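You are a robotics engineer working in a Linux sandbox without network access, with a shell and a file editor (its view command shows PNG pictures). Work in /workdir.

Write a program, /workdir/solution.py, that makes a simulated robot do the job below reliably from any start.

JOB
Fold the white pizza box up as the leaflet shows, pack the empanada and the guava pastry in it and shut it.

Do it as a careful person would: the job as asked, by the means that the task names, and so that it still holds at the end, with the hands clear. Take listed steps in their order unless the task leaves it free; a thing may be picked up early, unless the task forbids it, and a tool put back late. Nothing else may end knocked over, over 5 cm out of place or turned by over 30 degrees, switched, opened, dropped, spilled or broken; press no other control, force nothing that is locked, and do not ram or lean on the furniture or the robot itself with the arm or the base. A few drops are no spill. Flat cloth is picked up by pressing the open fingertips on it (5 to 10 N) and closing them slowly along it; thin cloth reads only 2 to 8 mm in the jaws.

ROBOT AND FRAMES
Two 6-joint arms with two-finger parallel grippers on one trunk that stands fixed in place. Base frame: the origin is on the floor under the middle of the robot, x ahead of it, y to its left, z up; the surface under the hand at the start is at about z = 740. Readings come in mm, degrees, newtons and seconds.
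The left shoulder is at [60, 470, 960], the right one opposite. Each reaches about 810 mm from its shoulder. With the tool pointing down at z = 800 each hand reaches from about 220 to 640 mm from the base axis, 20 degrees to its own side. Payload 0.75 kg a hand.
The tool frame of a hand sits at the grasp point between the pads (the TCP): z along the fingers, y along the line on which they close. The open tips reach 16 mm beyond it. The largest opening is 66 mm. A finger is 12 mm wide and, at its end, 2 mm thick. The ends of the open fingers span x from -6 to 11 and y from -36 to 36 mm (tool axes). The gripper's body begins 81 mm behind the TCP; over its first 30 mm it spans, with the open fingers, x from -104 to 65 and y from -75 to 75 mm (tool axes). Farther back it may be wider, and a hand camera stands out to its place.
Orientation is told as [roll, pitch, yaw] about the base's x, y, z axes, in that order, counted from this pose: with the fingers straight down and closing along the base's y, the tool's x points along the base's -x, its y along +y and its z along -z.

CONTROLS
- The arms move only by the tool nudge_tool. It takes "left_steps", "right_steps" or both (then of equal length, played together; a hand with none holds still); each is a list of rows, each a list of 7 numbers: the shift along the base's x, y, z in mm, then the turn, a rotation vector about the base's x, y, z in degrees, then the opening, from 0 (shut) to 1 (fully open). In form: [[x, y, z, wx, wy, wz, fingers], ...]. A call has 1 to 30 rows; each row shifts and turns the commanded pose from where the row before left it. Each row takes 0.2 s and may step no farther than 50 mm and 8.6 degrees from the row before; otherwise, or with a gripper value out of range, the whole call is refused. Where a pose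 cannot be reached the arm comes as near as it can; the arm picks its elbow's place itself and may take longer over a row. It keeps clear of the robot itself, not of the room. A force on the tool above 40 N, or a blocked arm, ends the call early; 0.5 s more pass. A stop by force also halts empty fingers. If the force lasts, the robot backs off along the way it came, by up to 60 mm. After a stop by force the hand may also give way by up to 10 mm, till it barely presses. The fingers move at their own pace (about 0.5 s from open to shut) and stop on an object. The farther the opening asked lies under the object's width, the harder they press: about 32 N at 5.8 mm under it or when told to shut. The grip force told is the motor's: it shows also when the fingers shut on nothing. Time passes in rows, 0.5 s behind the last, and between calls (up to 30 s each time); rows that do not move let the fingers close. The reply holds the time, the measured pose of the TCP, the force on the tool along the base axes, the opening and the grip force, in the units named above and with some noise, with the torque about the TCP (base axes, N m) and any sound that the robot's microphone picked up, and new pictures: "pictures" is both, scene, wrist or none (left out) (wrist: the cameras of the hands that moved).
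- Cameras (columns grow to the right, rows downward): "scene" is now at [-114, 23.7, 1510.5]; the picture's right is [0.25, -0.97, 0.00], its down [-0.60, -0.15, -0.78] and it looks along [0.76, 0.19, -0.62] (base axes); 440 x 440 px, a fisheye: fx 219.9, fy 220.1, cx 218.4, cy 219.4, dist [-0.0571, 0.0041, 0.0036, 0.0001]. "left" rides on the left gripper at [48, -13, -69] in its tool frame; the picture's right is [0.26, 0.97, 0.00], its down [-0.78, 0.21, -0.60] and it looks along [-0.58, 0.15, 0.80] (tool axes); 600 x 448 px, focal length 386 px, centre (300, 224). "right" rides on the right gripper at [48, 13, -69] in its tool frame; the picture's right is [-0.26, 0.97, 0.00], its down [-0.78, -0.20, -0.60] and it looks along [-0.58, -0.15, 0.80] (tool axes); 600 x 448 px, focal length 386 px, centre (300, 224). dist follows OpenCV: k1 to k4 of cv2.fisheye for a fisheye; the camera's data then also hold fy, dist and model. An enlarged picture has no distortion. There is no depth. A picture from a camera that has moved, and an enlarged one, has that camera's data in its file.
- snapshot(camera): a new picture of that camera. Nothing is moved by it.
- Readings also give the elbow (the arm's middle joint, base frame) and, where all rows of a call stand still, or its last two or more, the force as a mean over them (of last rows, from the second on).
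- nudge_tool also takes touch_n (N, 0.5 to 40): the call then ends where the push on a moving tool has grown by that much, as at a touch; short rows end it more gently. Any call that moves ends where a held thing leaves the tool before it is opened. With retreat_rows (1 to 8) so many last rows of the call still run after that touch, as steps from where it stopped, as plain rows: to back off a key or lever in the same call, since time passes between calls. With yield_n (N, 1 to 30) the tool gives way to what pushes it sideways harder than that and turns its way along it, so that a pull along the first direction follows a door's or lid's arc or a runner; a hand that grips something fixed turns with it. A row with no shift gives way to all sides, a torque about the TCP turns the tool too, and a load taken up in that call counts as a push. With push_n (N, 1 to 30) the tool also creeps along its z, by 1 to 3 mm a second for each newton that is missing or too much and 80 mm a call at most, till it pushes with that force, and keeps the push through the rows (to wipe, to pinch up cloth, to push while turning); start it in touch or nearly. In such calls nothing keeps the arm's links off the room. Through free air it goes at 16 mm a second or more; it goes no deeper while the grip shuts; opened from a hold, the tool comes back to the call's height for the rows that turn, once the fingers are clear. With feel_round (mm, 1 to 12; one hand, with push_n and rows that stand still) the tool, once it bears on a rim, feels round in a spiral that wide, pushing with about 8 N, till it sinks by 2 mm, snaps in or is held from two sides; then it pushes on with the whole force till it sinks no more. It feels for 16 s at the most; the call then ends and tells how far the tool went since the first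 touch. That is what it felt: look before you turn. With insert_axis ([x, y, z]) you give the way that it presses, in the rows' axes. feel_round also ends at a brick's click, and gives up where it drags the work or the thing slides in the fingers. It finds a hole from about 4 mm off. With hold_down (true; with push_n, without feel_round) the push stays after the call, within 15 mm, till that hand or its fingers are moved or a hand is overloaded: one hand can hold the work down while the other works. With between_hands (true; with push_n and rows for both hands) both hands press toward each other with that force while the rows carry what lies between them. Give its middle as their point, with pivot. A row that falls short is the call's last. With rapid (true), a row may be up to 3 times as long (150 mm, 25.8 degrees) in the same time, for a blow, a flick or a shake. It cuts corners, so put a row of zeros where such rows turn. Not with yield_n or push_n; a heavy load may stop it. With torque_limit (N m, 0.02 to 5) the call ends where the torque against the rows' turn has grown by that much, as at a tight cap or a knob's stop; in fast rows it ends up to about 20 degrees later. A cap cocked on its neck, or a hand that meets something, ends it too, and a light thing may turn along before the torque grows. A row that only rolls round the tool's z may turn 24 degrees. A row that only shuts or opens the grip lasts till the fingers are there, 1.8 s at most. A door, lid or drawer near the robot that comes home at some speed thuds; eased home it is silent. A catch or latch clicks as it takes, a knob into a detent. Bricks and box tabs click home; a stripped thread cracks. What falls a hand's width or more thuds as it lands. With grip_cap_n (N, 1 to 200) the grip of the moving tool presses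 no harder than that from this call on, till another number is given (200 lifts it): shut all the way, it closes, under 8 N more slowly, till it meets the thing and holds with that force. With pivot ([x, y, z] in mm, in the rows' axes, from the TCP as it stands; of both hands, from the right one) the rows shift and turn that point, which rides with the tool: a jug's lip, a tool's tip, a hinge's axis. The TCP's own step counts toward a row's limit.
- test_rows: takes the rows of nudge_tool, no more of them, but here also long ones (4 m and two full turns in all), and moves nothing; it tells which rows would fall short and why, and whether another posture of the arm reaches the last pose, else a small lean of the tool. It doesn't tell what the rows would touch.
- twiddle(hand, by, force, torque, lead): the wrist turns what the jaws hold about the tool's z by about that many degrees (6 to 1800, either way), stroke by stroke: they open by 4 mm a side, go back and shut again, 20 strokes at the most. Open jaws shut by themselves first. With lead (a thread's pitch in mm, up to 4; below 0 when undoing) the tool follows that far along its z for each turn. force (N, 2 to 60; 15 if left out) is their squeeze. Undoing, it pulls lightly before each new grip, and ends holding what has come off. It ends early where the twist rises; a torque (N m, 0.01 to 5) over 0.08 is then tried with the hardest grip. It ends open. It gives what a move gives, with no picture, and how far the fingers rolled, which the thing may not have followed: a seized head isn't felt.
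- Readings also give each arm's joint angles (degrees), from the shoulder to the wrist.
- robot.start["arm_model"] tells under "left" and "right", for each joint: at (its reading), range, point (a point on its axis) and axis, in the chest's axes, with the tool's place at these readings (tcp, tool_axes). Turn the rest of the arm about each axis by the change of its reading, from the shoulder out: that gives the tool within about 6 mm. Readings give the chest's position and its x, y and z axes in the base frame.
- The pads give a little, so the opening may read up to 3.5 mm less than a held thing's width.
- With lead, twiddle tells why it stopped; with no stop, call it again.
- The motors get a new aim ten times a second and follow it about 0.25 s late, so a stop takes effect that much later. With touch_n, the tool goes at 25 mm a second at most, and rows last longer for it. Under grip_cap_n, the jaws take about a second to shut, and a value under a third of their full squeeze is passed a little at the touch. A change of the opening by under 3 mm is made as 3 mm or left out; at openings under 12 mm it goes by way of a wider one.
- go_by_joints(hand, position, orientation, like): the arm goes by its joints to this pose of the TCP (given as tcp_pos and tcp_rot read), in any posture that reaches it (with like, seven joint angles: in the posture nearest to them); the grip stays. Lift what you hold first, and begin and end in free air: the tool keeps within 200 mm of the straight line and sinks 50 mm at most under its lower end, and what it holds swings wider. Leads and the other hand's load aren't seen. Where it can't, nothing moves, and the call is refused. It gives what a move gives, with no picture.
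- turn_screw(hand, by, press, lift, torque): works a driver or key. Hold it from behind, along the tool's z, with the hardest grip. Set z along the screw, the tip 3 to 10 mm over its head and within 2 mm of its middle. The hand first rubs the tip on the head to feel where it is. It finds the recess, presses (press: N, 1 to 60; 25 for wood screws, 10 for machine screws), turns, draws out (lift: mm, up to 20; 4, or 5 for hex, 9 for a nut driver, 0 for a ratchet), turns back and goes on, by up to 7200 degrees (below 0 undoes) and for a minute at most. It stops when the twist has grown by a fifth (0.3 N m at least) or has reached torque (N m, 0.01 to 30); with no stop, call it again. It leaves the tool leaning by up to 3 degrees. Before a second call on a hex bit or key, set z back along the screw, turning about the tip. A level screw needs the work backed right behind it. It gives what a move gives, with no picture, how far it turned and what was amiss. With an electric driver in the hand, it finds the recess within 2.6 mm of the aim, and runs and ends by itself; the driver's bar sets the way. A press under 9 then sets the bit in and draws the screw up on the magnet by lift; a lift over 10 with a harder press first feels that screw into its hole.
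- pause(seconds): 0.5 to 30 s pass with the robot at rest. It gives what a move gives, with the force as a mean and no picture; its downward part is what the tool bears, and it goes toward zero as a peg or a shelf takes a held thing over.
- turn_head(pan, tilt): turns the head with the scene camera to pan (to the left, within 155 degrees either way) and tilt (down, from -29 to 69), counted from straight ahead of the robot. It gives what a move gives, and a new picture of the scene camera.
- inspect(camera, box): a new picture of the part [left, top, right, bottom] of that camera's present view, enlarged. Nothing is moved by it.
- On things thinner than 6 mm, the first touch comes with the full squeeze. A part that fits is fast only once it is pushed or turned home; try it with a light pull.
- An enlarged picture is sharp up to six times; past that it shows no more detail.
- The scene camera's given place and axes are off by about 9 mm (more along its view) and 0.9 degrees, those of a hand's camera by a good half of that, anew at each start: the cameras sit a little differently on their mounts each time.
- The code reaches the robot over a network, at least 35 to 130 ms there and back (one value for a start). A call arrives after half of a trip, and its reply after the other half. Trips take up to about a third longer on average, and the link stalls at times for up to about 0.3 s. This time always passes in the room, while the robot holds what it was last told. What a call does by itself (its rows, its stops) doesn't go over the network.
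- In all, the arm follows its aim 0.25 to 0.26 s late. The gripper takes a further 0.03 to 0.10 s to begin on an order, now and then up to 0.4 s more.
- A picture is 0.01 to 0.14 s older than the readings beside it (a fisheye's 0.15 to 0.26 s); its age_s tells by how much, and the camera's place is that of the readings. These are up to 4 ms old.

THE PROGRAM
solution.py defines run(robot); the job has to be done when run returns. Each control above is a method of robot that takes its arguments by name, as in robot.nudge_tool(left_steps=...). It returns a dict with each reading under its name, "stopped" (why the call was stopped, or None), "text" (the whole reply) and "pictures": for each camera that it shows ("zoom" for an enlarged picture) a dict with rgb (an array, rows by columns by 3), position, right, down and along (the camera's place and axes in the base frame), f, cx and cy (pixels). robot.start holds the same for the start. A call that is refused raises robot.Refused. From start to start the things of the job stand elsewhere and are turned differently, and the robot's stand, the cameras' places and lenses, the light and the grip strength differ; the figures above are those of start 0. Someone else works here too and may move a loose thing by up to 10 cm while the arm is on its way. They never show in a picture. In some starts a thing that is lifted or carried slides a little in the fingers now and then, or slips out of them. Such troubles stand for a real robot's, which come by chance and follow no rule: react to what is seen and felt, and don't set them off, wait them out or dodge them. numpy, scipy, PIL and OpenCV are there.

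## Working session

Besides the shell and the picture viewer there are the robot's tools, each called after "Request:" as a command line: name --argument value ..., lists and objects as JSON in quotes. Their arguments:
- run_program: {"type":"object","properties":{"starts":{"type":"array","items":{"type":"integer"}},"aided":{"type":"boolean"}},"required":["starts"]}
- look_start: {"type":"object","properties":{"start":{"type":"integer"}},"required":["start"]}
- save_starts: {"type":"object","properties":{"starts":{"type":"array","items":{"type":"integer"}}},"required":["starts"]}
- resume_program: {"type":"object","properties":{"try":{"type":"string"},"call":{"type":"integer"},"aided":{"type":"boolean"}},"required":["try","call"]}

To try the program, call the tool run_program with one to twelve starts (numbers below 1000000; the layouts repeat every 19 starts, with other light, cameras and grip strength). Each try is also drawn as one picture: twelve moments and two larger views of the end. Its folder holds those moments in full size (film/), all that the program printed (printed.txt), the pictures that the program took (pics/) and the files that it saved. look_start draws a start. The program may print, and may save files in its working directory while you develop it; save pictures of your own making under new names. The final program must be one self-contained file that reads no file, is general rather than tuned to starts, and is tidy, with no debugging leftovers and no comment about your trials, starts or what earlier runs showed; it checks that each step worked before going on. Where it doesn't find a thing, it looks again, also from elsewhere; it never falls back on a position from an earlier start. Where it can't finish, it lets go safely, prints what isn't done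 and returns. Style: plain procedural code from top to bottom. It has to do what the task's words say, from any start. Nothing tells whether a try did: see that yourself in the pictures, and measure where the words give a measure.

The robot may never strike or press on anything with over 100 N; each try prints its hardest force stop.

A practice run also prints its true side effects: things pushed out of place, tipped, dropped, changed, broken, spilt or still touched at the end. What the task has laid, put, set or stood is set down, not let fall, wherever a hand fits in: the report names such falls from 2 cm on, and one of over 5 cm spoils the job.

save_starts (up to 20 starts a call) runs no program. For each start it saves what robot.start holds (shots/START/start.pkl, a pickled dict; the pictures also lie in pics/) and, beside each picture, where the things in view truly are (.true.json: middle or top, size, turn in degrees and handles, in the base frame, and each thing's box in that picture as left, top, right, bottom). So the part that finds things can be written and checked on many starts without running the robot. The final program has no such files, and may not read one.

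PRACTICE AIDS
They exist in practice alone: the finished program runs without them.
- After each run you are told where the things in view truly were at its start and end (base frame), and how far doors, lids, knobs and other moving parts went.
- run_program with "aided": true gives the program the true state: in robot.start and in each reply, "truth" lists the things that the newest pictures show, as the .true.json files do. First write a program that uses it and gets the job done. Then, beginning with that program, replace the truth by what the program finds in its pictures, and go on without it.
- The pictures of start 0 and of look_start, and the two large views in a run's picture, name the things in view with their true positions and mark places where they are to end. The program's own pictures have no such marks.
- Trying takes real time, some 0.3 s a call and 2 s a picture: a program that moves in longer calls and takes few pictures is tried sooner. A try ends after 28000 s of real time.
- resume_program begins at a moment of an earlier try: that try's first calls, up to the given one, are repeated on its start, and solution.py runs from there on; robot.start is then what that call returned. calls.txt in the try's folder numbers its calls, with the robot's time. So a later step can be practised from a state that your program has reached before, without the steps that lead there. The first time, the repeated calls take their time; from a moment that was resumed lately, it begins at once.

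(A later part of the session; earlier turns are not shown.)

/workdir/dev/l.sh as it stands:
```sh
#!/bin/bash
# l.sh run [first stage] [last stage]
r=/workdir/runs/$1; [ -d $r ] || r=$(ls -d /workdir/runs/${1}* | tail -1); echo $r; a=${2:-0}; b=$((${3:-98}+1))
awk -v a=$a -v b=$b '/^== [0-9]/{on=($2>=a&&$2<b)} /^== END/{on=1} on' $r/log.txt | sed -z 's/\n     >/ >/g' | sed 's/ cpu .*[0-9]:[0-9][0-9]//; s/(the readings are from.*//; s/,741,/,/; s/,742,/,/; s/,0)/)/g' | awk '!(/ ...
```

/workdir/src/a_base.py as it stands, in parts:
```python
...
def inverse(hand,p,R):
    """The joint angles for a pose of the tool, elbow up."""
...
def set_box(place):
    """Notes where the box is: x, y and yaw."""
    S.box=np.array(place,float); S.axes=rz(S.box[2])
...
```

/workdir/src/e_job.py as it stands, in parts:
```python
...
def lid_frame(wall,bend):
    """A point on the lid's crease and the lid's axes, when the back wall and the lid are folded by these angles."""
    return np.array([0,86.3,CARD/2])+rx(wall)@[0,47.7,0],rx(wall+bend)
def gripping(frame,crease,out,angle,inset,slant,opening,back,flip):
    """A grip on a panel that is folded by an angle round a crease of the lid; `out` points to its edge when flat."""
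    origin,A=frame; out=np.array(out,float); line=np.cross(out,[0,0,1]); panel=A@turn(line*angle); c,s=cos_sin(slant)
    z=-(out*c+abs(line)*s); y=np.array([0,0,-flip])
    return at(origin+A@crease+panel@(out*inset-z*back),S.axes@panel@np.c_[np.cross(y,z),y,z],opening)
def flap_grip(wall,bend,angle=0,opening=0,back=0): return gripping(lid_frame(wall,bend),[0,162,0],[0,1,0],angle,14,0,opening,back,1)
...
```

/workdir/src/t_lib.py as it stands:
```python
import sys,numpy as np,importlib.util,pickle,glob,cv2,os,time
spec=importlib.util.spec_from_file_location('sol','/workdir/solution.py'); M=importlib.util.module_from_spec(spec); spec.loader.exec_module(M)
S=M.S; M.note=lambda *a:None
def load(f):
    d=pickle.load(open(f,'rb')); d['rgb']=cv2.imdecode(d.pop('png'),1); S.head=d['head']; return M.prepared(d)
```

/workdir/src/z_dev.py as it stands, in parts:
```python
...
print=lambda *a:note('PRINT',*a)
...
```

```bash
cd /workdir && for s in 1 10 15 4 12; do dev/l.sh 083_start$s 8 8 | grep -E "creep|seat|HITCH|seen|==|runs" | cut -c1-125 | sed 's/creep:4 //'; done
```

```text
/workdir/runs/083_start1
== 8 roll the front wall in call 177 t 375.90
187 r -1,-132,60 e -1,0,-1 F -6,-8,5 w50/0 > FW=37
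188 r -1,-101,70 e -1,1,-2 F -7,-10,3 w50/0 > LFE=81 RFE=83 FW=60 WT=52
189 r -0,-83,70 e -1,1,-4 F -8,-10,2 w50/0 > LFE=85 RFE=86 FW=73 WT=56
190 r 0,-64,67 e -1,2,-2 F 1,0,5 w37/0 > LFE=98 RFE=95 FW=87 WT=55
191 r 0,-58,60 e -1,2,-2 F -6,-11,5 w37/0 > LS=82 LFE=105 RFE=103 FW=92 WT=62 IW=6
192 r 0,-57,57 e -1,3,-0 F -7,-13,9 w37/0 > IW=11
193 r 0,-57,55 e -1,4,4 F -5,-12,14 w35/3 > LS=84 RS=84 WT=66 IW=14
194 r 0,-57,50 e -1,4,10 F -11,-18,21 w35/3 > WT=61 IW=30
195 r 1,-57,48 e 0,0,0 F 2,1,6 w33/4 > LFE=102 WT=54 IW=45
HITCH roll the front wall in stopped in row 2 (right hand): the force on the tool passed its limit at 40 N 
   seen [330.7 101.4   1. ] FW=50 WT=36 LS=86 LBE=59 LFE=86 LW=6 RS=87 RBE=55 RFE=84
214 r 0,-112,67 e 0,-2,1 F -6,-8,4 w50/0
215 r -1,-98,68 e -1,-2,-0 F -6,-9,2 w50/0 > RS=84 FW=56 WT=50
216 r -1,-81,67 e -2,-1,-3 F -8,-10,2 w50/0 > LFE=86 RFE=86 FW=68 WT=53
217 r -0,-64,66 e -2,1,-2 F 0,-2,3 w37/1 > LS=84 LFE=89 RFE=90 FW=86 WT=47
218 r -2,-58,59 e -4,1,-3 F -6,-11,4 w37/1 > LFE=93 RFE=96 FW=89 WT=54 IW=23
219 r -2,-57,54 e -5,1,-4 F -7,-12,6 w35/1 > LFE=96 RFE=98 FW=91 WT=57 IW=28
220 r -2,-57,49 e -6,2,-4 F -8,-12,9 w34/0 > WT=61 IW=35
221 r -1,-60,40 e -5,-0,-7 F -7,-10,6 w35/1 > LS=88 RS=88 LFE=93 RFE=93 WT=77 IW=40
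222 r -1,-59,34 e -5,-1,-9 F -7,-11,6 w32/1 > LFE=90 RFE=90 FW=88 WT=88
223 r -1,-61,31 e -5,-1,-8 F -8,-14,7 w29/2 > WT=90 IW=44
224 r -1,-65,28 e -5,-1,-3 F -11,-17,9 w23/5 > LS=90 RS=90 FW=90 WT=97 IW=48
225 r -1,-70,24 e -5,0,-0 F -10,-17,10 w18/11 > IW=59
226 seat:1 r -1,-77,14 e -1,3,2 F -9,-15,6 w29/1
227 seat:2 r -0,-83,15 e -0,-0,3 F 7,14,4 w9/34 > WT=69 IW=111
   seen [333.9  77.6   1.4] FW=89 WT=96 LS=89 LBE=55 LFE=97 LW=7 RS=91 RBE=55 RFE=84
== END call 343 t 709.70 23:34:16
/workdir/runs/083_start10
== 8 roll the front wall in call 144 t 306.60
154 r 1,-128,64 e 1,0,1 F -6,-7,3 w50/0
155 r -0,-102,70 e 0,-0,-1 F -6,-8,3 w50/0 > LFE=80 RFE=80 FW=57 WT=58
156 r -1,-85,71 e -1,-1,-1 F -6,-10,2 w50/0 > LFE=84 RFE=84 FW=70
157 r -1,-63,66 e -2,1,-1 F 1,-1,5 w37/1 > LFE=100 RFE=100 FW=88 IW=2
158 r -2,-57,60 e -3,2,-1 F -8,-12,7 w37/0 > LS=82 RS=82 LFE=107 RFE=107 FW=92 WT=63 IW=6
159 r -2,-56,58 e -4,3,1 F -10,-15,12 w37/0 > IW=12
160 r -1,-55,56 e -5,5,7 F -13,-18,20 w35/4 > LS=83 RS=83 WT=66 IW=13
161 r -1,-56,54 e -5,6,15 F -16,-22,26 w35/3 > WT=63 IW=22
162 r -1,-56,52 e 0,0,0 F 5,3,6 w34/8 > IW=27
HITCH roll the front wall in stopped in row 2 (right hand): the force on the tool passed its limit at 40 N 
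   seen [329.6 104.1   2.8] FW=76 WT=9 LS=86 LBE=59 LFE=84 RS=86 RBE=57 RFE=82
181 r 2,-99,78 e 2,-1,1 F -5,-7,4 w50/0 > FW=51 WT=57
182 r -1,-100,72 e 0,1,1 F 2,-1,5 w50/0 > WT=60
183 r -1,-84,70 e -1,0,-1 F -6,-8,4 w50/0 > RS=82 RFE=84 FW=63 WT=62
184 r -1,-65,64 e -2,1,-2 F 0,-1,5 w38/1 > LS=84 LFE=89 RFE=93 FW=86 WT=56
185 r -2,-57,58 e -3,2,-4 F -6,-9,6 w37/0 > LFE=97 RFE=101 FW=91 WT=61 IW=16
186 r -1,-57,55 e -4,2,-4 F -7,-12,8 w35/1 > RS=85 WT=66 IW=20
187 r -2,-57,51 e -5,2,-2 F -7,-11,10 w34/1 > LS=86 WT=68 IW=25
188 r -1,-57,46 e -5,2,-0 F -9,-14,16 w35/1 > RS=87 RFE=99 WT=66 IW=37
189 r -1,-59,32 e -5,1,-6 F -6,-8,7 w32/1 > LS=90 RS=90 LFE=90 RFE=90 FW=88 WT=97 IW=34
190 r -1,-61,28 e -5,1,-6 F -8,-9,7 w29/2 > IW=40
192 l -1,43,2 e -1,0,-1 F -10,12,28 w0/26
192 r 0,-66,25 e -4,-1,-4 F -5,-5,-3 w23/5 > IW=54
192 r 0,-66,25 e -4,-1,-4 F -5,-5,-3 w23/5
193 r 2,-71,22 e -2,-0,-3 F -8,-14,9 w19/12 > IW=63 box=(334,74,4)
194 seat:1 r -1,-78,13 e -1,2,1 F -8,-12,5 w28/1 > IW=60
195 seat:2 r -1,-85,14 e -1,-2,2 F 8,11,0 w9/33 > FW=90 WT=69 IW=111
   seen [336.6  76.3   3.8] FW=80 WT=88 LS=90 LBE=55 LFE=96 RS=91 RBE=56 RFE=93
== END call 311 t 642.50 23:32:50
/workdir/runs/083_start15
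== 8 roll the front wall in call 118 t 274.20
128 r 1,-127,61 e 1,1,-0 F -6,-7,2 w50/0
129 r -2,-102,70 e -1,0,-2 F -5,-8,3 w50/0 > LFE=80 FW=56 WT=58
130 r -2,-84,70 e -3,0,-3 F -6,-9,2 w50/0 > RS=77 LFE=84 RFE=83 FW=68 WT=62
131 r -2,-64,65 e -4,2,-3 F -1,-2,5 w37/1 > LFE=97 RFE=98 FW=85
132 r -1,-56,60 e -5,3,-3 F -5,-10,4 w37/0 > LS=82 RS=81 LFE=106 RFE=108 FW=91 WT=65 IW=4
133 r -1,-56,56 e -5,5,-2 F -5,-8,5 w37/0 > LS=84 RS=83 WT=70
134 r -1,-56,53 e -5,6,1 F -7,-9,11 w35/3 > RS=85 IW=10
135 r -1,-56,50 e -5,7,7 F -10,-13,19 w35/1 > LS=86 IW=19
136 r -0,-56,47 e -4,7,15 F -15,-23,26 w33/5 > LS=88 RS=88 IW=25
137 r 0,-57,44 e 0,0,0 F 5,6,4 w34/4 > LFE=93 RFE=94 WT=80 IW=21
HITCH roll the front wall in stopped in row 2 (right hand): the force on the tool passed its limit at 40 N 
   seen [329.9  97.8  -1.3] FW=50 WT=34 LS=88 LBE=57 LFE=86 LW=-5 RS=82 RBE=57 RFE=82
156 r -0,-110,67 e -0,-0,-1 F -5,-6,3 w50/0
157 r -0,-99,69 e -0,0,-2 F -5,-8,2 w50/0 > LS=86 FW=55
158 r -1,-84,71 e -1,-0,-3 F -6,-8,2 w50/0 > RS=80 LFE=86 RFE=84 FW=65 WT=55
159 r -2,-65,66 e -3,0,-2 F 0,-1,4 w37/1 > LFE=88 RFE=91 FW=83
160 r -2,-57,60 e -4,2,-3 F -5,-9,4 w37/0 > LFE=94 RFE=101 FW=89 WT=60 IW=14
161 r -1,-56,54 e -5,2,-3 F -6,-10,6 w35/2 > RS=84 WT=67 IW=18
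162 r -2,-57,47 e -6,2,-6 F -5,-8,4 w34/0 > LS=88 RS=88 RFE=96 WT=80 IW=21
163 r -1,-59,40 e -5,1,-9 F -6,-8,6 w34/1 > LFE=90 RFE=90 WT=92
164 r -1,-58,36 e -5,1,-8 F -5,-8,6 w32/1 > LS=90 RS=90 WT=97 IW=25
165 r -0,-60,33 e -4,1,-5 F -8,-9,8 w29/2 > IW=31
166 r 1,-66,26 e -3,-0,-4 F -3,-4,6 w24/1 > IW=53
167 r 1,-70,23 e -3,2,-2 F -7,-13,8 w18/10 > IW=62
168 seat:1 r -1,-77,14 e -1,3,2 F -6,-12,3 w28/1 > IW=59
169 seat:2 r 0,-83,16 e 0,-0,4 F 7,13,-0 w9/30 > WT=69 IW=111
   seen [332.8  77.1  -0.8] FW=90 WT=96 LS=91 LBE=56 LFE=85 RS=88 RBE=57 RFE=85
/workdir/runs/083_start4
== 8 roll the front wall in call 180 t 399.10
190 r -1,-128,59 e -1,-0,-2 F -5,-7,3 w50/0
191 r -2,-101,71 e -2,-0,-2 F -6,-9,2 w50/0 > LFE=80 RFE=80 FW=56 WT=59
192 r -0,-84,71 e -2,-0,-2 F -6,-9,3 w50/0 > LFE=83 RFE=84 FW=66 WT=64
193 r -1,-65,66 e -3,0,-2 F 1,-1,4 w37/1 > LFE=97 RFE=96 FW=85 WT=61
194 r -1,-56,60 e -4,2,-2 F -5,-8,5 w37/0 > LS=82 RS=82 LFE=106 RFE=105 FW=91 WT=66 IW=4
195 r -1,-56,54 e -5,3,-3 F -6,-9,6 w35/3 > LS=86 RS=86 LFE=102 RFE=102 WT=77 IW=7
196 r -1,-57,47 e -5,2,-6 F -6,-8,5 w35/2 > LS=89 RS=90 LFE=90 RFE=96 FW=89 WT=92
197 r -1,-59,41 e -5,1,-7 F -6,-10,7 w35/1 > RFE=92 WT=98 IW=12
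198 r -1,-58,38 e -5,2,-5 F -6,-8,9 w32/1 > IW=19
199 r -1,-60,32 e -5,2,-4 F -6,-7,8 w29/1 > RFE=90 IW=33
201 l -2,45,1 e -2,2,-2 F -8,7,22 w0/20
201 r -0,-65,24 e -4,2,-4 F 4,11,-4 w25/2 > IW=52
201 r -0,-65,24 e -4,2,-4 F 4,11,-4 w25/2
202 r 1,-71,23 e -3,3,-1 F -8,-11,8 w19/8 > IW=62
203 seat:1 r -1,-78,14 e -1,2,2 F -5,-9,5 w28/1
204 seat:2 r -1,-84,15 e -1,-1,3 F 5,11,-2 w9/26 > FW=90 WT=69 IW=111
   seen [332.1  80.6  -0.1] FW=90 WT=96 LS=89 LBE=55 LFE=96 RS=91 RBE=55 RFE=85
== END call 320 t 700.20 23:35:13
/workdir/runs/083_start12
== 8 roll the front wall in call 136 t 297.80
146 r 1,-129,60 e 1,-1,-1 F -5,-9,4 w50/0
147 r 0,-102,70 e 1,-0,-3 F -6,-9,3 w50/0 > LFE=79 FW=55 WT=59
148 r -1,-84,71 e -0,-1,-3 F -6,-10,3 w50/0 > LFE=83 RFE=83 FW=66 WT=63
149 r -1,-64,67 e -1,1,-1 F 1,-0,4 w37/1 > RS=79 LFE=97 RFE=96 FW=86 WT=57
150 r -1,-57,60 e -1,2,-2 F -5,-10,5 w37/0 > LS=81 RS=82 LFE=105 RFE=104 FW=91 WT=64 IW=4
151 r -0,-56,55 e -1,3,-1 F -4,-9,6 w37/0 > LS=84 RS=84 WT=72 IW=6
152 r -0,-58,48 e -1,2,-3 F -5,-9,6 w34/1 > LS=89 RS=89 LFE=96 RFE=99 FW=88 WT=87 IW=8
153 r -0,-59,41 e -2,-0,-5 F -5,-10,6 w34/1 > RS=91 LFE=90 RFE=94 WT=97 IW=12
154 r 0,-59,36 e -1,-0,-5 F -7,-12,10 w32/1 > IW=21
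155 r 1,-61,31 e -1,-1,-4 F -7,-14,11 w28/3 > RFE=92 IW=34
157 l 1,43,4 e 1,-0,1 F 2,3,32 w0/26
157 r 0,-65,23 e -1,-1,-4 F 1,2,8 w26/2 > RFE=90 FW=90 IW=50
157 r 0,-65,23 e -1,-1,-4 F 1,2,8 w26/2
158 r -0,-70,22 e -1,1,-2 F -3,-7,8 w19/16 > IW=59
159 seat:1 r -1,-79,12 e -1,1,0 F -8,-14,4 w28/1
160 seat:2 r -0,-84,15 e -0,-1,3 F 4,12,0 w9/33 > RS=89 WT=69 IW=111
   seen [330.3  78.9  -2.1] FW=91 WT=95 LS=90 LBE=58 LFE=86 RS=90 RBE=56 RFE=86
```

```bash
cd /workdir && dev/l.sh 083_start1 7 7 | grep -vE "let_go|look|pin" | cut -c1-135 | head -48; dev/l.sh 083_start4 1 4 | grep -vE "let_go|look |slide|drag" | cut -c1-135
```

```text
/workdir/runs/083_start1
== 7 raise the front wall call 111 t 255.80
112 crease_ridge:2 r -9,-529,153 e 2,2,-1 F 9,5,-2 w0/22 > box=(342,156,0)
116 scoop:3 r 20,-196,15 e 0,-1,-5 F -1,-3,3 w66/0
117 touch_down:2 r 20,-196,-1 e -0,-1,-2 F 2,3,16 w66/0
118 scoop:5 l -4,49,4 e -4,3,1 F -4,10,28 w0/26
118 scoop:5 r 20,-185,1 e 0,-2,1 F -12,-27,3 w66/0
119 scoop:7 r 21,-172,40 e 1,-1,-1 F -3,-12,-2 w66/0 > FW=10 WT=17 IW=14
120 touch_down:2 r 26,-185,4 e 6,2,3 F -2,-2,9 w66/0 > FW=0 WT=0 IW=-1
121 scoop:11 r 18,-170,4 e -2,7,4 F -6,-8,4 w66/0
122 crease_ridge:8 l -3,49,4 e -4,3,1 F -5,3,28 w0/26
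122 crease_ridge:8 r 2,-131,25 e 2,0,-1 F -6,-8,4 w66/0
123 crease_ridge:10 r 3,-131,26 e 3,0,0 F 1,3,4 w8/0
124 crease_ridge:13 r 1,-130,27 e 1,0,-1 F 5,5,-7 w0/26
HITCH raise the front wall crease_ridge:13 the inner wall is not in the jaws
RETRY raise the front wall
   seen [338.3 161.7  -0.4] LS=89 LBE=58 LFE=75 LW=5 RS=88 RBE=55 RFE=82
134 crease_ridge:2 r -6,-533,169 e -1,-1,-1 F 6,1,-4 w12/0
138 scoop:3 r 16,-199,16 e -4,-4,-4 F -4,-6,3 w66/0
139 touch_down:2 r 18,-196,-1 e -2,-1,-2 F -12,-16,11 w66/2
140 scoop:5 l -2,43,4 e -1,0,1 F -1,5,25 w0/26
140 scoop:5 r 17,-184,-1 e -3,-2,-1 F -12,-28,6 w66/2
141 scoop:7 r 11,-161,45 e -9,10,3 F -8,-12,-2 w66/0 > WT=2
142 touch_down:2 r 21,-184,0 e 1,2,-0 F -3,-5,9 w66/0
143 scoop:11 r 24,-182,0 e 4,-7,-0 F -12,-32,14 w66/2 > box=(343,161,1)
144 crease_ridge:8 l -1,46,4 e 0,3,1 F -2,4,28 w0/26
144 crease_ridge:8 r 0,-131,25 e 0,1,-0 F -6,-10,5 w66/0 > WT=5 IW=1
145 crease_ridge:10 r 2,-131,26 e 2,-0,0 F 1,3,2 w7/0
146 crease_ridge:13 r 1,-130,28 e 1,-0,0 F 3,5,-1 w0/26
HITCH raise the front wall crease_ridge:13 the inner wall is not in the jaws
RETRY raise the front wall
   seen [340.8 168.    1.3] LS=89 LBE=58 LFE=74 LW=7 RS=87 RBE=55 RFE=82
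156 crease_ridge:2 r -23,-537,169 e -0,0,-1 F 5,1,-3 w12/0
160 scoop:3 r 7,-199,14 e -3,-4,-6 F -8,-13,3 w66/0
161 touch_down:2 r 10,-195,-1 e 0,-0,-2 F -11,-18,11 w66/0
162 scoop:5 l -1,43,4 e 0,1,1 F -1,9,24 w0/25
162 scoop:5 r 7,-184,-1 e -3,-3,-2 F -14,-33,5 w66/1
163 scoop:7 r 7,-165,44 e -3,5,2 F -7,-18,1 w66/0 > FW=11 WT=29 IW=13
164 touch_down:2 r 11,-183,0 e 1,3,-0 F 0,1,5 w66/0 > FW=1 WT=12 IW=2
165 scoop:11 r 8,-172,0 e -2,3,-0 F -7,-13,10 w66/0
166 crease_ridge:8 l -1,43,4 e 0,1,1 F 0,4,26 w0/26
166 crease_ridge:8 r 4,-137,20 e 4,-5,-5 F -6,-13,4 w66/0 > LS=86 FW=21 WT=19 IW=5
167 crease_ridge:10 r 0,-132,24 e 0,-0,-2 F 2,4,2 w8/0 > LS=81 FW=28 WT=13 IW=2
168 crease_ridge:13 r -1,-130,26 e -1,-1,-2 F 1,5,0 w2/33
169 crease_ridge:16 r -1,-134,4 e -1,0,-1 F -9,-15,8 w2/33 > FW=-0 WT=82 IW=9
171 crease_ridge:18 r -1,-128,27 e -1,-3,-5 F -12,-20,1 w2/33 > FW=28 WT=52 IW=2
172 crease_ridge:19 r 0,-127,28 e 0,-1,-4 F 3,1,-4 w33/1 > FW=16
173 crease_ridge:20 r -1,-129,5 e -1,-0,-0 F -7,-11,5 w66/0 > FW=12 WT=46
/workdir/runs/083_start4
== 1 fold the far side wall call 21 t 37.60
29 pin:4 r 5,-49,2 e -0,-1,-1 F 0,-1,26 w0/18
31 scoop:3 l 134,10,16 e -4,2,-4 F -6,3,2 w66/0
32 touch_down:2 l 137,7,-3 e -1,-1,-3 F -5,3,5 w66/0
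33 scoop:5 l 127,13,-2 e 3,5,-3 F 25,-4,-3 w66/0
33 scoop:5 r 4,-49,2 e -1,-1,-1 F -8,-6,28 w0/18 > box=(323,147,1)
34 scoop:7 l 99,1,18 e -17,-7,-5 F 9,-7,-6 w66/0 > RS=6
35 touch_down:2 l 126,10,-0 e -3,2,-1 F -9,7,10 w65/0 > RS=-0
36 scoop:11 l 112,5,0 e -6,-3,-0 F 13,-7,-0 w66/0
37 fold_wall:8 l 87,3,27 e -8,-5,-3 F 10,-8,-4 w66/0 > RS=5
38 fold_wall:13 l 29,8,16 e -7,0,-5 F 5,-4,-0 w33/0
38 fold_wall:13 r 4,-49,2 e -1,-0,-1 F -3,-4,27 w0/18
40 fold_wall:15 l 111,8,68 e -1,0,-2 F -10,7,1 w33/0
41 fold_wall:16 l -20,297,175 e 1,-2,-0 F 8,-1,-1 w33/0
41 fold_wall:16 r -0,-516,154 e 1,-1,0 F 8,3,-2 w0/18 > box=(320,140,1)
   seen [325.4 139.3   0.6] LBE=5 RS=9
RETRY fold the far side wall
   seen [325.3 139.1   0.6] LS=6 LBE=9 RS=8
51 pin:4 r 5,-49,2 e -0,-1,-1 F -1,-2,26 w0/18
53 scoop:3 l 137,9,18 e -1,1,-2 F 3,-1,3 w66/0
54 touch_down:2 l 137,9,-3 e -1,1,-3 F -2,2,5 w66/0
55 scoop:5 l 127,12,1 e 5,4,1 F 27,-6,-1 w66/0
55 scoop:5 r 4,-48,2 e -1,0,-1 F -12,-6,28 w0/18 > RS=10 box=(328,148,1)
56 scoop:7 l 115,11,26 e 0,3,4 F 18,-1,-2 w66/1 > RS=44
57 touch_down:2 l 127,12,-3 e -3,4,-3 F -5,3,9 w65/0 > RS=19
58 scoop:11 l 116,8,-2 e -3,0,-2 F 17,-7,-4 w66/1 > RS=24
59 fold_wall:8 l 92,7,21 e -7,-1,-9 F 15,-10,-11 w66/0 > RS=67
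60 fold_wall:13 l 47,11,25 e 7,3,4 F 16,-6,6 w34/3
60 fold_wall:13 r 4,-48,2 e -1,0,-1 F -1,-0,28 w0/18 > RS=142 RBE=-16 RFE=-16 > RS=145 RBE=-24 RFE=-24
62 fold_wall:15 l 111,9,68 e -1,1,-2 F -10,7,1 w33/0 > RS=85 RBE=-9 RFE=-9
63 fold_wall:16 l -23,298,177 e -0,1,2 F 8,-1,-2 w33/0
63 fold_wall:16 r -7,-516,156 e 1,0,2 F 9,4,-3 w0/18 > box=(324,142,2)
   seen [328.5 140.8   1.3] LS=6 LBE=7 LFE=5 RS=85
== 2 fold the near side wall call 64 t 137.80
84 pin:4 r 5,-48,3 e 0,0,0 F 5,1,26 w0/18
86 scoop:3 l -139,15,21 e -1,3,1 F 2,-1,4 w66/0
87 touch_down:2 l -138,12,-1 e -0,0,-2 F 1,0,3 w66/0
88 scoop:5 l -127,15,-1 e -4,3,-2 F -20,9,4 w66/1
88 scoop:5 r 5,-48,3 e 1,0,0 F 5,-3,28 w0/18
89 scoop:7 l -100,14,31 e 15,2,8 F -1,1,-6 w66/0 > box=(404,148,0)
90 touch_down:2 l -129,12,-0 e -0,-0,-1 F 1,-1,4 w66/0
91 scoop:11 l -125,12,-2 e -7,0,-3 F -19,11,10 w66/0
92 fold_wall:8 l -97,14,35 e 7,2,5 F -1,1,-6 w66/0 > LS=3
93 fold_wall:13 l -43,15,16 e 2,3,-5 F -4,5,3 w33/0
93 fold_wall:13 r 7,-49,3 e 2,-0,0 F 1,1,25 w0/18
95 fold_wall:15 l -112,11,70 e -0,-1,-0 F 5,-6,-4 w33/0
96 fold_wall:16 l -31,299,178 e -1,1,3 F -0,-0,-6 w33/0
96 fold_wall:16 r -91,-514,157 e 1,0,3 F 9,2,-2 w0/18 > box=(400,141,-1)
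   seen [404.3 139.1  -1. ] LS=6 RS=85 RBE=-8 RFE=-9
RETRY fold the near side wall
   seen [404.6 139.1  -0.9] FW=4 LS=5 RS=85 RBE=-9 RFE=-9
100 pin:4 r 8,-49,3 e 3,-1,0 F 6,4,24 w0/18
102 scoop:3 l -139,14,19 e -1,2,-1 F 2,-2,2 w66/0
103 touch_down:2 l -139,15,-3 e -1,3,-3 F -2,5,9 w66/1
104 scoop:5 l -125,15,-1 e -3,3,-2 F -24,9,5 w66/1
104 scoop:5 r 8,-50,3 e 4,-1,0 F 8,-3,26 w0/18 > box=(403,142,-2)
105 scoop:7 l -114,16,26 e 1,4,4 F -15,6,-3 w66/1 > LS=37 box=(405,141,-3)
106 touch_down:2 l -129,12,-2 e -0,-0,-2 F 0,-0,8 w66/0 > LS=13
107 scoop:11 l -118,13,-0 e 0,1,-1 F -9,4,3 w66/1 > LS=16
108 fold_wall:8 l -99,14,30 e 2,2,-1 F -4,-0,-10 w66/0 > LS=58
109 fold_wall:13 l -45,12,21 e -3,-0,0 F -16,8,15 w34/2
109 fold_wall:13 r 9,-50,3 e 5,-1,0 F -2,-4,26 w0/18 > LS=145 LBE=-22 LFE=-22 > LS=149 LBE=-37 LFE=-37
111 fold_wall:15 l -112,12,71 e -0,-0,1 F 5,-8,-4 w33/0 > LS=88 LBE=-16 LFE=-16
112 fold_wall:16 l -43,302,177 e -2,0,2 F 0,0,-6 w33/0
112 fold_wall:16 r -69,-510,154 e 1,1,-0 F 8,4,-2 w0/18 > box=(400,134,-4)
   seen [405.1 133.1  -3.9] LS=88 RS=87 RBE=-8 RFE=-9
== 3 fold the near front ear call 113 t 248.30
114 pin:4 l -70,43,1 e -2,3,-2 F -2,2,15 w0/21 > LS=78
116 fold_front_e:6 r -124,-113,42 e -3,-3,-3 F -4,-8,4 w0/18
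117 fold_front_e:7 r -50,-72,43 e 1,-1,-2 F -7,-15,2 w0/18 > LFE=129
119 fold_front_e:9 r -60,-107,98 e 1,3,3 F 6,10,-4 w0/18 > LFE=75
120 fold_front_e:10 l -78,244,185 e -2,1,2 F -0,-1,-5 w0/20
120 fold_front_e:10 r -43,-505,180 e 0,1,1 F 8,5,-1 w0/18 > box=(397,135,-4)
   seen [401.4 133.9  -3.9] LS=79 LFE=77 RS=86 RBE=-8 RFE=-9
== 4 fold the far front ear call 121 t 271.10
135 pin:4 l 62,43,1 e -3,3,-2 F -0,1,17 w0/21 > RS=84
137 fold_front_e:6 r 119,-111,40 e -3,-1,-5 F -6,-8,3 w0/18
138 fold_front_e:7 r 50,-71,44 e -1,-0,-1 F -8,-16,2 w0/18 > RS=80 RFE=134
140 fold_front_e:9 r 62,-109,95 e 1,1,-0 F -0,1,-6 w0/19 > RFE=79
141 fold_front_e:10 l 9,236,184 e -1,1,2 F 9,-2,-2 w0/20
141 fold_front_e:10 r -15,-516,180 e -2,-1,1 F 8,3,-3 w0/18 > box=(331,147,1)
   seen [337.2 146.5   0.3] LS=78 LFE=76 RS=82 RBE=-7 RFE=80
== END call 320 t 700.20 23:35:13
```

```bash
cd /workdir && for s in 083_start9 083_start1 083_start10 083_start15 083_start12 082_start14 082_start16; do echo $s; dev/l.sh $s 1 10 | grep -E "fold_wall:15|fold_front_e:[79]|crease_back_:[67]|crease_back_:9|pin:4.*S=|crease_ridge:22" | sed -E 's/^[0-9]+ //; s/ e [^ ]+ F [^ ]+ w[^ ]+//; s/fold_//; s/box=[^ ]*//; s/ [lr] [-0-9,]+//; s/ > / /g' | tr '\n' '|' | cut -c1-900; echo; done
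```

```text
083_start9
wall:15 RS=83 RBE=-0 RFE=-0|wall:15 LS=87 LBE=-13 LFE=-13|pin:4 LS=80|front_e:7 LFE=123|front_e:9 LFE=72|pin:4 RS=80|front_e:7 RS=78 RFE=135|front_e:9 RFE=79|crease_ridge:22 LFE=72 RFE=79 FW=40|

083_start1
wall:15 RS=84 RBE=-7 RFE=-7|wall:15 LS=86 LBE=-12 LFE=-12|wall:15 LS=89 LBE=-17 LFE=-17|pin:4 LS=78 |front_e:7 LFE=127|front_e:9 LFE=74|front_e:7 RS=79 RFE=139|front_e:9 RFE=81|crease_ridge:22 LFE=74 RFE=81 FW=40|crease_back_:6 RBE=155|crease_back_:9|   look crease_back_:9 err [1.4 0.3 0.4]|crease_back_:6 LBE=148|crease_back_:9|   look crease_back_:9 err [1.2 0.2 0.4]|

083_start10
wall:15 RS=84 RBE=-4 RFE=-4|wall:15 LS=87 LBE=-12 LFE=-12|pin:4 LS=77|front_e:7 LFE=130|front_e:9 LFE=76|front_e:7 RS=80 RFE=133|front_e:9 RS=79 RFE=78|crease_ridge:22 LFE=76 RFE=78 FW=42|crease_back_:6 RBE=150 RBE=152|crease_back_:9|   look crease_back_:9 err [ 1.1  0.1 -0.1]|crease_back_:6 LBE=150|crease_back_:9|   look crease_back_:9 err [1.  0.1 0.1]|

083_start15
wall:15 RS=82 RBE=-0 RFE=-0|wall:15 LS=87 LBE=-12 LFE=-12|pin:4 LS=79|front_e:7 LFE=130|front_e:9 LFE=76|pin:4 RS=81|front_e:7 RS=78 RFE=134|front_e:9 RS=76 RFE=79|crease_ridge:22 LFE=76 RFE=79 FW=41|crease_back_:6 RBE=154 RBE=156 |crease_back_:9|   look crease_back_:9 err [ 0.5 -0.2  0.3]|crease_back_:6 LBE=144|crease_back_:9|   look crease_back_:9 err [0.6 0.1 0.3]|

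083_start12
wall:15 RS=84 RBE=-0 RFE=-0|wall:15 LS=87 LBE=-13 LFE=-13|pin:4 LS=79|front_e:7 LFE=128|front_e:9 LFE=75|front_e:7 RS=79 RFE=136|front_e:9 RS=77 RFE=80|crease_ridge:22 LFE=75 RFE=80 FW=40|crease_back_:6 RBE=150 RBE=152|crease_back_:9|   look crease_back_:9 err [0.8 0.1 0. ]|crease_back_:6 LBE=149|crease_back_:9|   look crease_back_:9 err [ 0.8  0.3 -0.1]|

082_start14
wall:15 RS=82 RBE=-1 RFE=-1|wall:15 LS=85 LBE=-9 LFE=-9|pin:4 LS=79|front_e:7 LFE=125|front_e:9 LFE=73|front_e:7 RS=78 RFE=135|front_e:9 RS=76 RFE=79|crease_ridge:22 LFE=73 RFE=79 FW=42|crease_back_:6 RBE=151 RBE=153|crease_back_:9|crease_back_:6 LBE=147|crease_back_:9|

082_start16
wall:15 RS=83 RBE=-0 RFE=-0|wall:15 LS=85 LBE=-9 LFE=-9|pin:4 LS=80|front_e:7 LFE=131|front_e:9 LFE=77|front_e:7 RS=79 RFE=133 |front_e:9 RS=77 RFE=78|crease_ridge:22 LFE=77 RFE=78 FW=42|crease_back_:6 RBE=155|crease_back_:9|crease_back_:6 LBE=151|crease_back_:9|
```

```bash
cd /workdir && dev/l.sh 083_start12 11 11 | grep -vE "let_go:6|look " | cut -c1-135 | head -48; for s in 1 10 15 4; do dev/l.sh 083_start$s 11 11 | grep -E "raise_back:(8|1[0-9])|touch|seen" | cut -c1-135|head -9; done; dev/l.sh 083_start15 12 12 | head -8; grep -m1 "out of reach" runs/083_start15/log.txt
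```

```text
/workdir/runs/083_start12
== 11 raise the back wall call 195 t 409.60
196 raise_back:5 l -3,343,18 e -3,-0,-2 F 3,0,4 w66/0
197 touch_down:2 l -2,343,0 e -2,-0,-0 F -5,2,19 w66/0
198 raise_back:8 l 1,335,1 e 1,6,2 F -6,17,3 w66/0
199 raise_back:10 l -0,278,140 e -0,2,3 F -3,5,-2 w66/0 > LID=43 FLAP=7
200 raise_back:11 l -2,350,24 e -2,0,-1 F -6,-3,4 w66/0 > LID=13 FLAP=1
   seen [329.7  76.9   1.6] FW=90 WT=90 LID=13 LS=90 LBE=89 LFE=90 RS=90 RBE=89 RFE=90
202 raise_back:14 l 0,310,27 e 0,0,0 F 1,-2,1 w66/0
HITCH raise the back wall raise_back:14 stopped in row 6 (left hand): the force on the tool passed its limit at 40 N 
RETRY raise the back wall
   seen [329.3  75.6   1.5] FW=90 WT=90 LID=13 LS=90 LBE=90 LFE=90 RS=90 RBE=90 RFE=90
212 pin:4 r -0,-14,2 e -0,-0,-0 F 2,2,26 w0/26
214 raise_back:18 l 5,331,52 e 0,0,0 F -2,-2,0 w66/0
HITCH raise the back wall raise_back:18 stopped in row 11 (left hand): the force on the tool passed its limit at 40 N 
216 let_go:7 l 3,380,73 e -1,0,-1 F -1,-3,-5 w66/0 > box=(330,78,1)
RETRY raise the back wall
   seen [330.3  76.9   1.6] FW=90 WT=90 LID=13 LS=90 LBE=90 LFE=90 RS=90 RBE=90 RFE=90
224 pin:4 r -1,-17,3 e -1,-3,-0 F -6,-12,26 w0/26
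226 raise_back:18 l -2,343,53 e 0,0,0 F -4,-4,2 w66/0
HITCH raise the back wall raise_back:18 stopped in row 13 (left hand): the force on the tool passed its limit at 40 N 
FAILED raise the back wall
251 touch_down:2 l -1,342,1 e -1,-1,0 F 3,1,8 w66/0
252 raise_back:8 l 1,335,1 e 1,6,2 F -9,20,7 w66/0
253 raise_back:10 l 1,279,139 e 1,3,2 F -4,8,1 w66/0 > LID=42 FLAP=8
254 raise_back:11 l 1,348,28 e 1,-2,3 F -6,-2,4 w66/0 > LID=12 FLAP=1
   seen [330.   81.4   0.9] FW=90 WT=90 LID=12 LS=90 LBE=89 LFE=90 LW=7 RS=90 RBE=92 RFE=90
   look raise_back:12 err [0.9 0.2 0.5]
256 raise_back:14 l -1,279,102 e -1,-1,-1 F 6,2,-7 w66/0 > BW=3 LID=21
257 raise_back:19 l -1,273,113 e -1,0,-0 F 5,3,-7 w2/33 > LID=29
   seen [330.3  81.1   0.2] FW=90 WT=90 BW=38 LID=43 LS=90 LBE=88 LFE=90 RS=90 RBE=92 RFE=90
219 touch_down:2 l -0,344,-1 e -0,1,-1 F 1,-0,16 w66/0
220 raise_back:8 l -0,335,-1 e -0,6,0 F -5,19,6 w66/0
221 raise_back:10 l 1,279,140 e 1,3,2 F -2,6,1 w66/0 > LID=43 FLAP=4
222 raise_back:11 l -2,351,24 e -2,1,-1 F -5,-3,2 w66/0 > LID=15 FLAP=1
   seen [335.8  80.6   3.7] FW=90 WT=90 LID=14 LS=90 LBE=91 LFE=90 RS=90 RBE=90 RFE=90
   look raise_back:12 err [ 0.7 -0.1  0.3]
224 raise_back:14 l -3,281,101 e -3,1,-2 F 7,1,-7 w66/1 > BW=2 LID=22
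225 raise_back:19 l -2,274,111 e -2,1,-2 F 6,3,-4 w2/33 > BW=6 LID=31
   seen [335.8  80.    3.6] FW=90 WT=90 BW=36 LID=43 LS=90 LBE=90 LFE=90 RS=90 RBE=90 RFE=90
193 touch_down:2 l -1,343,0 e -1,0,-0 F 3,-1,5 w66/0
194 raise_back:8 l -0,335,-1 e -0,6,-0 F -8,17,8 w66/0
195 raise_back:10 l -0,278,142 e -0,1,4 F -2,3,-3 w66/0 > LID=44 FLAP=5
196 raise_back:11 l -2,349,27 e -2,-1,2 F -8,-2,4 w66/0 > LID=10 FLAP=1
   seen [333.7  82.2  -1. ] FW=90 WT=90 LID=10 LS=90 LBE=88 LFE=90 RS=90 RBE=92 RFE=90
   look raise_back:12 err [0.8 0.3 0.5]
198 raise_back:14 l -2,280,104 e -2,0,1 F 7,2,-7 w66/0 > BW=3 LID=23
199 raise_back:19 l -1,273,114 e -1,1,1 F 8,4,-6 w2/30 > BW=6 LID=32
   seen [333.9  81.2  -1.3] FW=90 WT=90 BW=38 LID=40 LS=90 LBE=87 LFE=90 RS=90 RBE=92 RFE=90
228 touch_down:2 l -1,345,-1 e -1,2,-2 F -1,2,15 w66/0
229 raise_back:8 l -1,336,-1 e -1,7,0 F -10,17,6 w66/0
230 raise_back:10 l -0,281,139 e -0,3,2 F -1,4,-1 w66/1 > LID=43 FLAP=4
231 raise_back:11 l -1,351,23 e -1,1,-2 F -5,-2,2 w66/0 > LID=13 FLAP=1
   seen [331.5  84.9  -0.1] FW=90 WT=90 LID=13 LS=90 LBE=89 LFE=90 RS=90 RBE=89 RFE=90
   look raise_back:12 err [0.6 0.1 0. ]
233 raise_back:14 l -2,282,100 e -2,2,-3 F 7,2,-7 w66/0 > BW=2 LID=22
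234 raise_back:19 l -2,275,111 e -2,2,-2 F 6,2,-6 w2/26 > BW=6 LID=31
   seen [331.7  84.3   0.1] FW=90 WT=90 BW=37 LID=41 LS=90 LBE=88 LFE=90 RS=90 RBE=89 RFE=90
/workdir/runs/083_start15
== 12 fold the near wing call 207 t 441.60
208 fold_wing:7 l -98,209,238 e 0,0,0 F 5,-3,4 w66/0
HITCH fold the near wing fold_wing:7 a pose was out of reach
RETRY fold the near wing
   seen [334.4  81.   -1.1] FW=90 WT=90 BW=39 LID=39 LS=90 LBE=87 LFE=90 RS=90 RBE=93 RFE=90
   look dev_run:10 err [ 0.2 -0.9  0.6]
219 pin:4 r -1,-15,3 e -1,-1,-0 F -6,-10,22 w0/24 > BW=36 box=(330,82,-1)
   text: left hand out of reach, approached as far as the arm can: row 20 (row 20: joint 6 at its end (1 is at the shoulder); short by 11.0 mm and 7.0 degrees)
```

```bash
cd /workdir && ls runs/083_start15 | grep -v -E "zoom_|st_|left_|right_"; sed -n 196,212p runs/083_start15/calls.txt | cut -c1-200; dev/l.sh 083_start15 11 12 | cut -c1-150 | tail -32; grep "out of reach" runs/083_start15/log.txt | cut -c1-200
```

```text
calls.txt
film
film.png
log.txt
pics
printed.txt
solution.py
196 418.4 s nudge_tool
197 418.6 s inspect
198 421.9 s nudge_tool
199 423.2 s nudge_tool
200 428.1 s nudge_tool
201 429.6 s nudge_tool
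202 435.2 s pause
203 437.1 s nudge_tool
204 438.4 s nudge_tool
205 439.6 s nudge_tool
206 441.6 s nudge_tool
207 441.8 s inspect
208 447.2 s nudge_tool
209 448.4 s nudge_tool
210 449.9 s nudge_tool
211 451.8 s nudge_tool
212 453.3 s go_by_joints
== 11 raise the back wall call 191 t 406.40
192 raise_back:5 l 0,343,22 e 0,0,2 F 3,-0,5 w66/0
193 touch_down:2 l -1,343,0 e -1,0,-0 F 3,-1,5 w66/0
194 raise_back:8 l -0,335,-1 e -0,6,-0 F -8,17,8 w66/0
195 raise_back:10 l -0,278,142 e -0,1,4 F -2,3,-3 w66/0 > LID=44 FLAP=5
196 raise_back:11 l -2,349,27 e -2,-1,2 F -8,-2,4 w66/0 > LID=10 FLAP=1
   seen [333.7  82.2  -1. ] FW=90 WT=90 LID=10 LS=90 LBE=88 LFE=90 RS=90 RBE=92 RFE=90
   look raise_back:12 err [0.8 0.3 0.5]
198 raise_back:14 l -2,280,104 e -2,0,1 F 7,2,-7 w66/0 > BW=3 LID=23
199 raise_back:19 l -1,273,114 e -1,1,1 F 8,4,-6 w2/30 > BW=6 LID=32
200 raise_back:20 l 0,60,181 e 0,2,-2 F -8,12,-3 w2/30 > BW=21 LID=92
201 raise_back:21 l -1,4,199 e -1,3,-4 F -12,20,-7 w2/30 > LBE=89 BW=75 LID=46 FLAP=-1
203 raise_back:23 l 1,125,213 e 1,-1,-0 F 10,-8,1 w2/30 > LBE=87 BW=47 LID=40
204 raise_back:24 l -1,127,215 e -1,1,1 F 6,-6,-1 w66/0 > BW=38
   seen [333.9  81.2  -1.3] FW=90 WT=90 BW=38 LID=40 LS=90 LBE=87 LFE=90 RS=90 RBE=92 RFE=90
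   look raise_back:26 err [ 0.3 -1.1  0.3]
== 12 fold the near wing call 207 t 441.60
208 fold_wing:7 l -98,209,238 e 0,0,0 F 5,-3,4 w66/0
HITCH fold the near wing fold_wing:7 a pose was out of reach
RETRY fold the near wing
   seen [334.4  81.   -1.1] FW=90 WT=90 BW=39 LID=39 LS=90 LBE=87 LFE=90 RS=90 RBE=93 RFE=90
   look dev_run:10 err [ 0.2 -0.9  0.6]
219 pin:4 r -1,-15,3 e -1,-1,-0 F -6,-10,22 w0/24 > BW=36 box=(330,82,-1)
   look look_again:2 err [ 0.3 -1.1  0.3]
HITCH fold the near wing fold_wing:7 a pose was out of reach
RETRY fold the near wing
   seen [335.2  81.8  -1.2] FW=90 WT=90 BW=37 LID=39 LS=90 LBE=87 LFE=90 RS=90 RBE=93 RFE=90
   look dev_run:10 err [ 0.5 -0.5  0.3]
232 pin:4 r -1,-15,3 e -1,-1,-0 F 1,2,27 w0/23
   look look_again:2 err [ 0.5 -0.7  0.2]
HITCH fold the near wing fold_wing:7 a pose was out of reach
FAILED fold the near wing
   text: left hand out of reach, approached as far as the arm can: row 20 (row 20: joint 6 at its end (1 is at the shoulder); short by 11.0 mm and 7.0 degrees)
HITCH fold the near wing fold_wing:7 a pose was out of reach
   text: left hand out of reach, approached as far as the arm can: row 5 (row 5: joint 6 at its end (1 is at the shoulder); short by 31.0 mm and 8.0 degrees)
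HITCH fold the near wing fold_wing:7 a pose was out of reach
   text: left hand out of reach, approached as far as the arm can: row 4 (row 4: joint 6 at its end (1 is at the shoulder); short by 28.0 mm and 3.0 degrees)
HITCH fold the near wing fold_wing:7 a pose was out of reach
```

```bash
cd /workdir/src && cat > t_5.py <<'E'
from t_lib import *
for box,bw,lid in(([331,80,2],38,43),([334,81,-1.3],38,40),([334,81,-4],34,34),([325,70,8],42,48),([345,95,-4],40,45)):
    M.set_box(box); fr=M.lid_frame(bw,lid); print(box,bw,lid)
    g=M.flap_grip(50,37,0,1,60); w=np.array([340,440,740+506]); print('   aside',M.inverse('left',w+200*g.R[:,2],g.R).round())
    for side in(-1,1):
        def grip(angle,back=0): return M.gripping(fr,[77.5*side,128,0],[side,0,0],angle,24,62 if side==1 else 64,1,back,side)
        print('  ',side,*[M.inverse('left',*grip(*a)[:2]).round().astype(int) for a in((0,65),(0,0),(80,0),(160,0),(94,65))])
E
python3 t_5.py
```

```text
[331, 80, 2] 38 43
   aside [  6. -15. 108.   3.  86.   8.]
   -1 [ 80 -22 135 -29  58 -82] [ 74 -13 139 -34  44 -79] [ 63  10 107 -11  76 -30] [ 40  14 104  16  81  15] [ 60  12  92  -6  92 -23]
   1 [ 22  40  52  20 110  25] [24 36 69 19 96 22] [ 42  32  73 -10  91 -35] [ 49   6 117 -30  46 -87] [ 47  28  67 -14  97 -45]
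[334, 81, -1.3] 38 40
   aside [  6. -15. 108.   3.  86.   5.]
   -1 [ 74 -29 140 -27  52 -90] [ 68 -17 144 -33  36 -86] [ 61   7 111 -11  72 -36] [ 37  14 104  16  81   8] [ 58   8  97  -6  88 -29]
   1 [ 21  43  46  21 113  20] [23 39 66 20 98 17] [ 41  31  74  -9  89 -40] [ 46   5 118 -27  40 -94] [ 45  26  70 -13  94 -50]
[334, 81, -4] 34 34
   aside [  6. -15. 108.   3.  86.   2.]
   -1 [  58  -42  152  -15   38 -112] [  55  -25  155  -23   19 -105] [ 53  -2 122  -7  60 -47] [ 30  12 110  21  77  -8] [ 50  -2 109  -2  77 -40]
   1 [ 15  43  52  26 109   9] [18 39 69 26 96  5] [ 35  25  83  -2  78 -49] [  37    1  126  -11   25 -113] [ 38  18  82  -6  82 -58]
[325, 70, 8] 42 48
   aside [  6. -15. 108.   3.  86.  14.]
   -1 [ 86  -5 117 -27  72 -77] [ 81   0 123 -31  60 -75] [ 68  22  91 -10  90 -22] [47 20 96 15 87 32] [ 65  26  74  -6 106 -13]
   1 [ 27  41  49  17 113  39] [29 36 68 17 98 36] [ 47  40  61 -12 104 -25] [ 57  14 106 -32  62 -79] [ 52  41  48 -17 113 -38]
[345, 95, -4] 40 45
   aside [  6. -15. 108.   3.  86.   2.]
   -1 [ 71 -23 135 -27  57 -99] [ 65 -14 139 -31  42 -96] [ 61  12 106 -15  78 -38] [39 19 97 10 87 12] [ 59  15  89 -10  94 -30]
   1 [ 24  60  13  18 131  28] [ 26  46  51  15 107  22] [ 43  38  63 -14  97 -41] [ 47   9 112 -30  46 -98] [ 47  34  58 -18 102 -52]
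```

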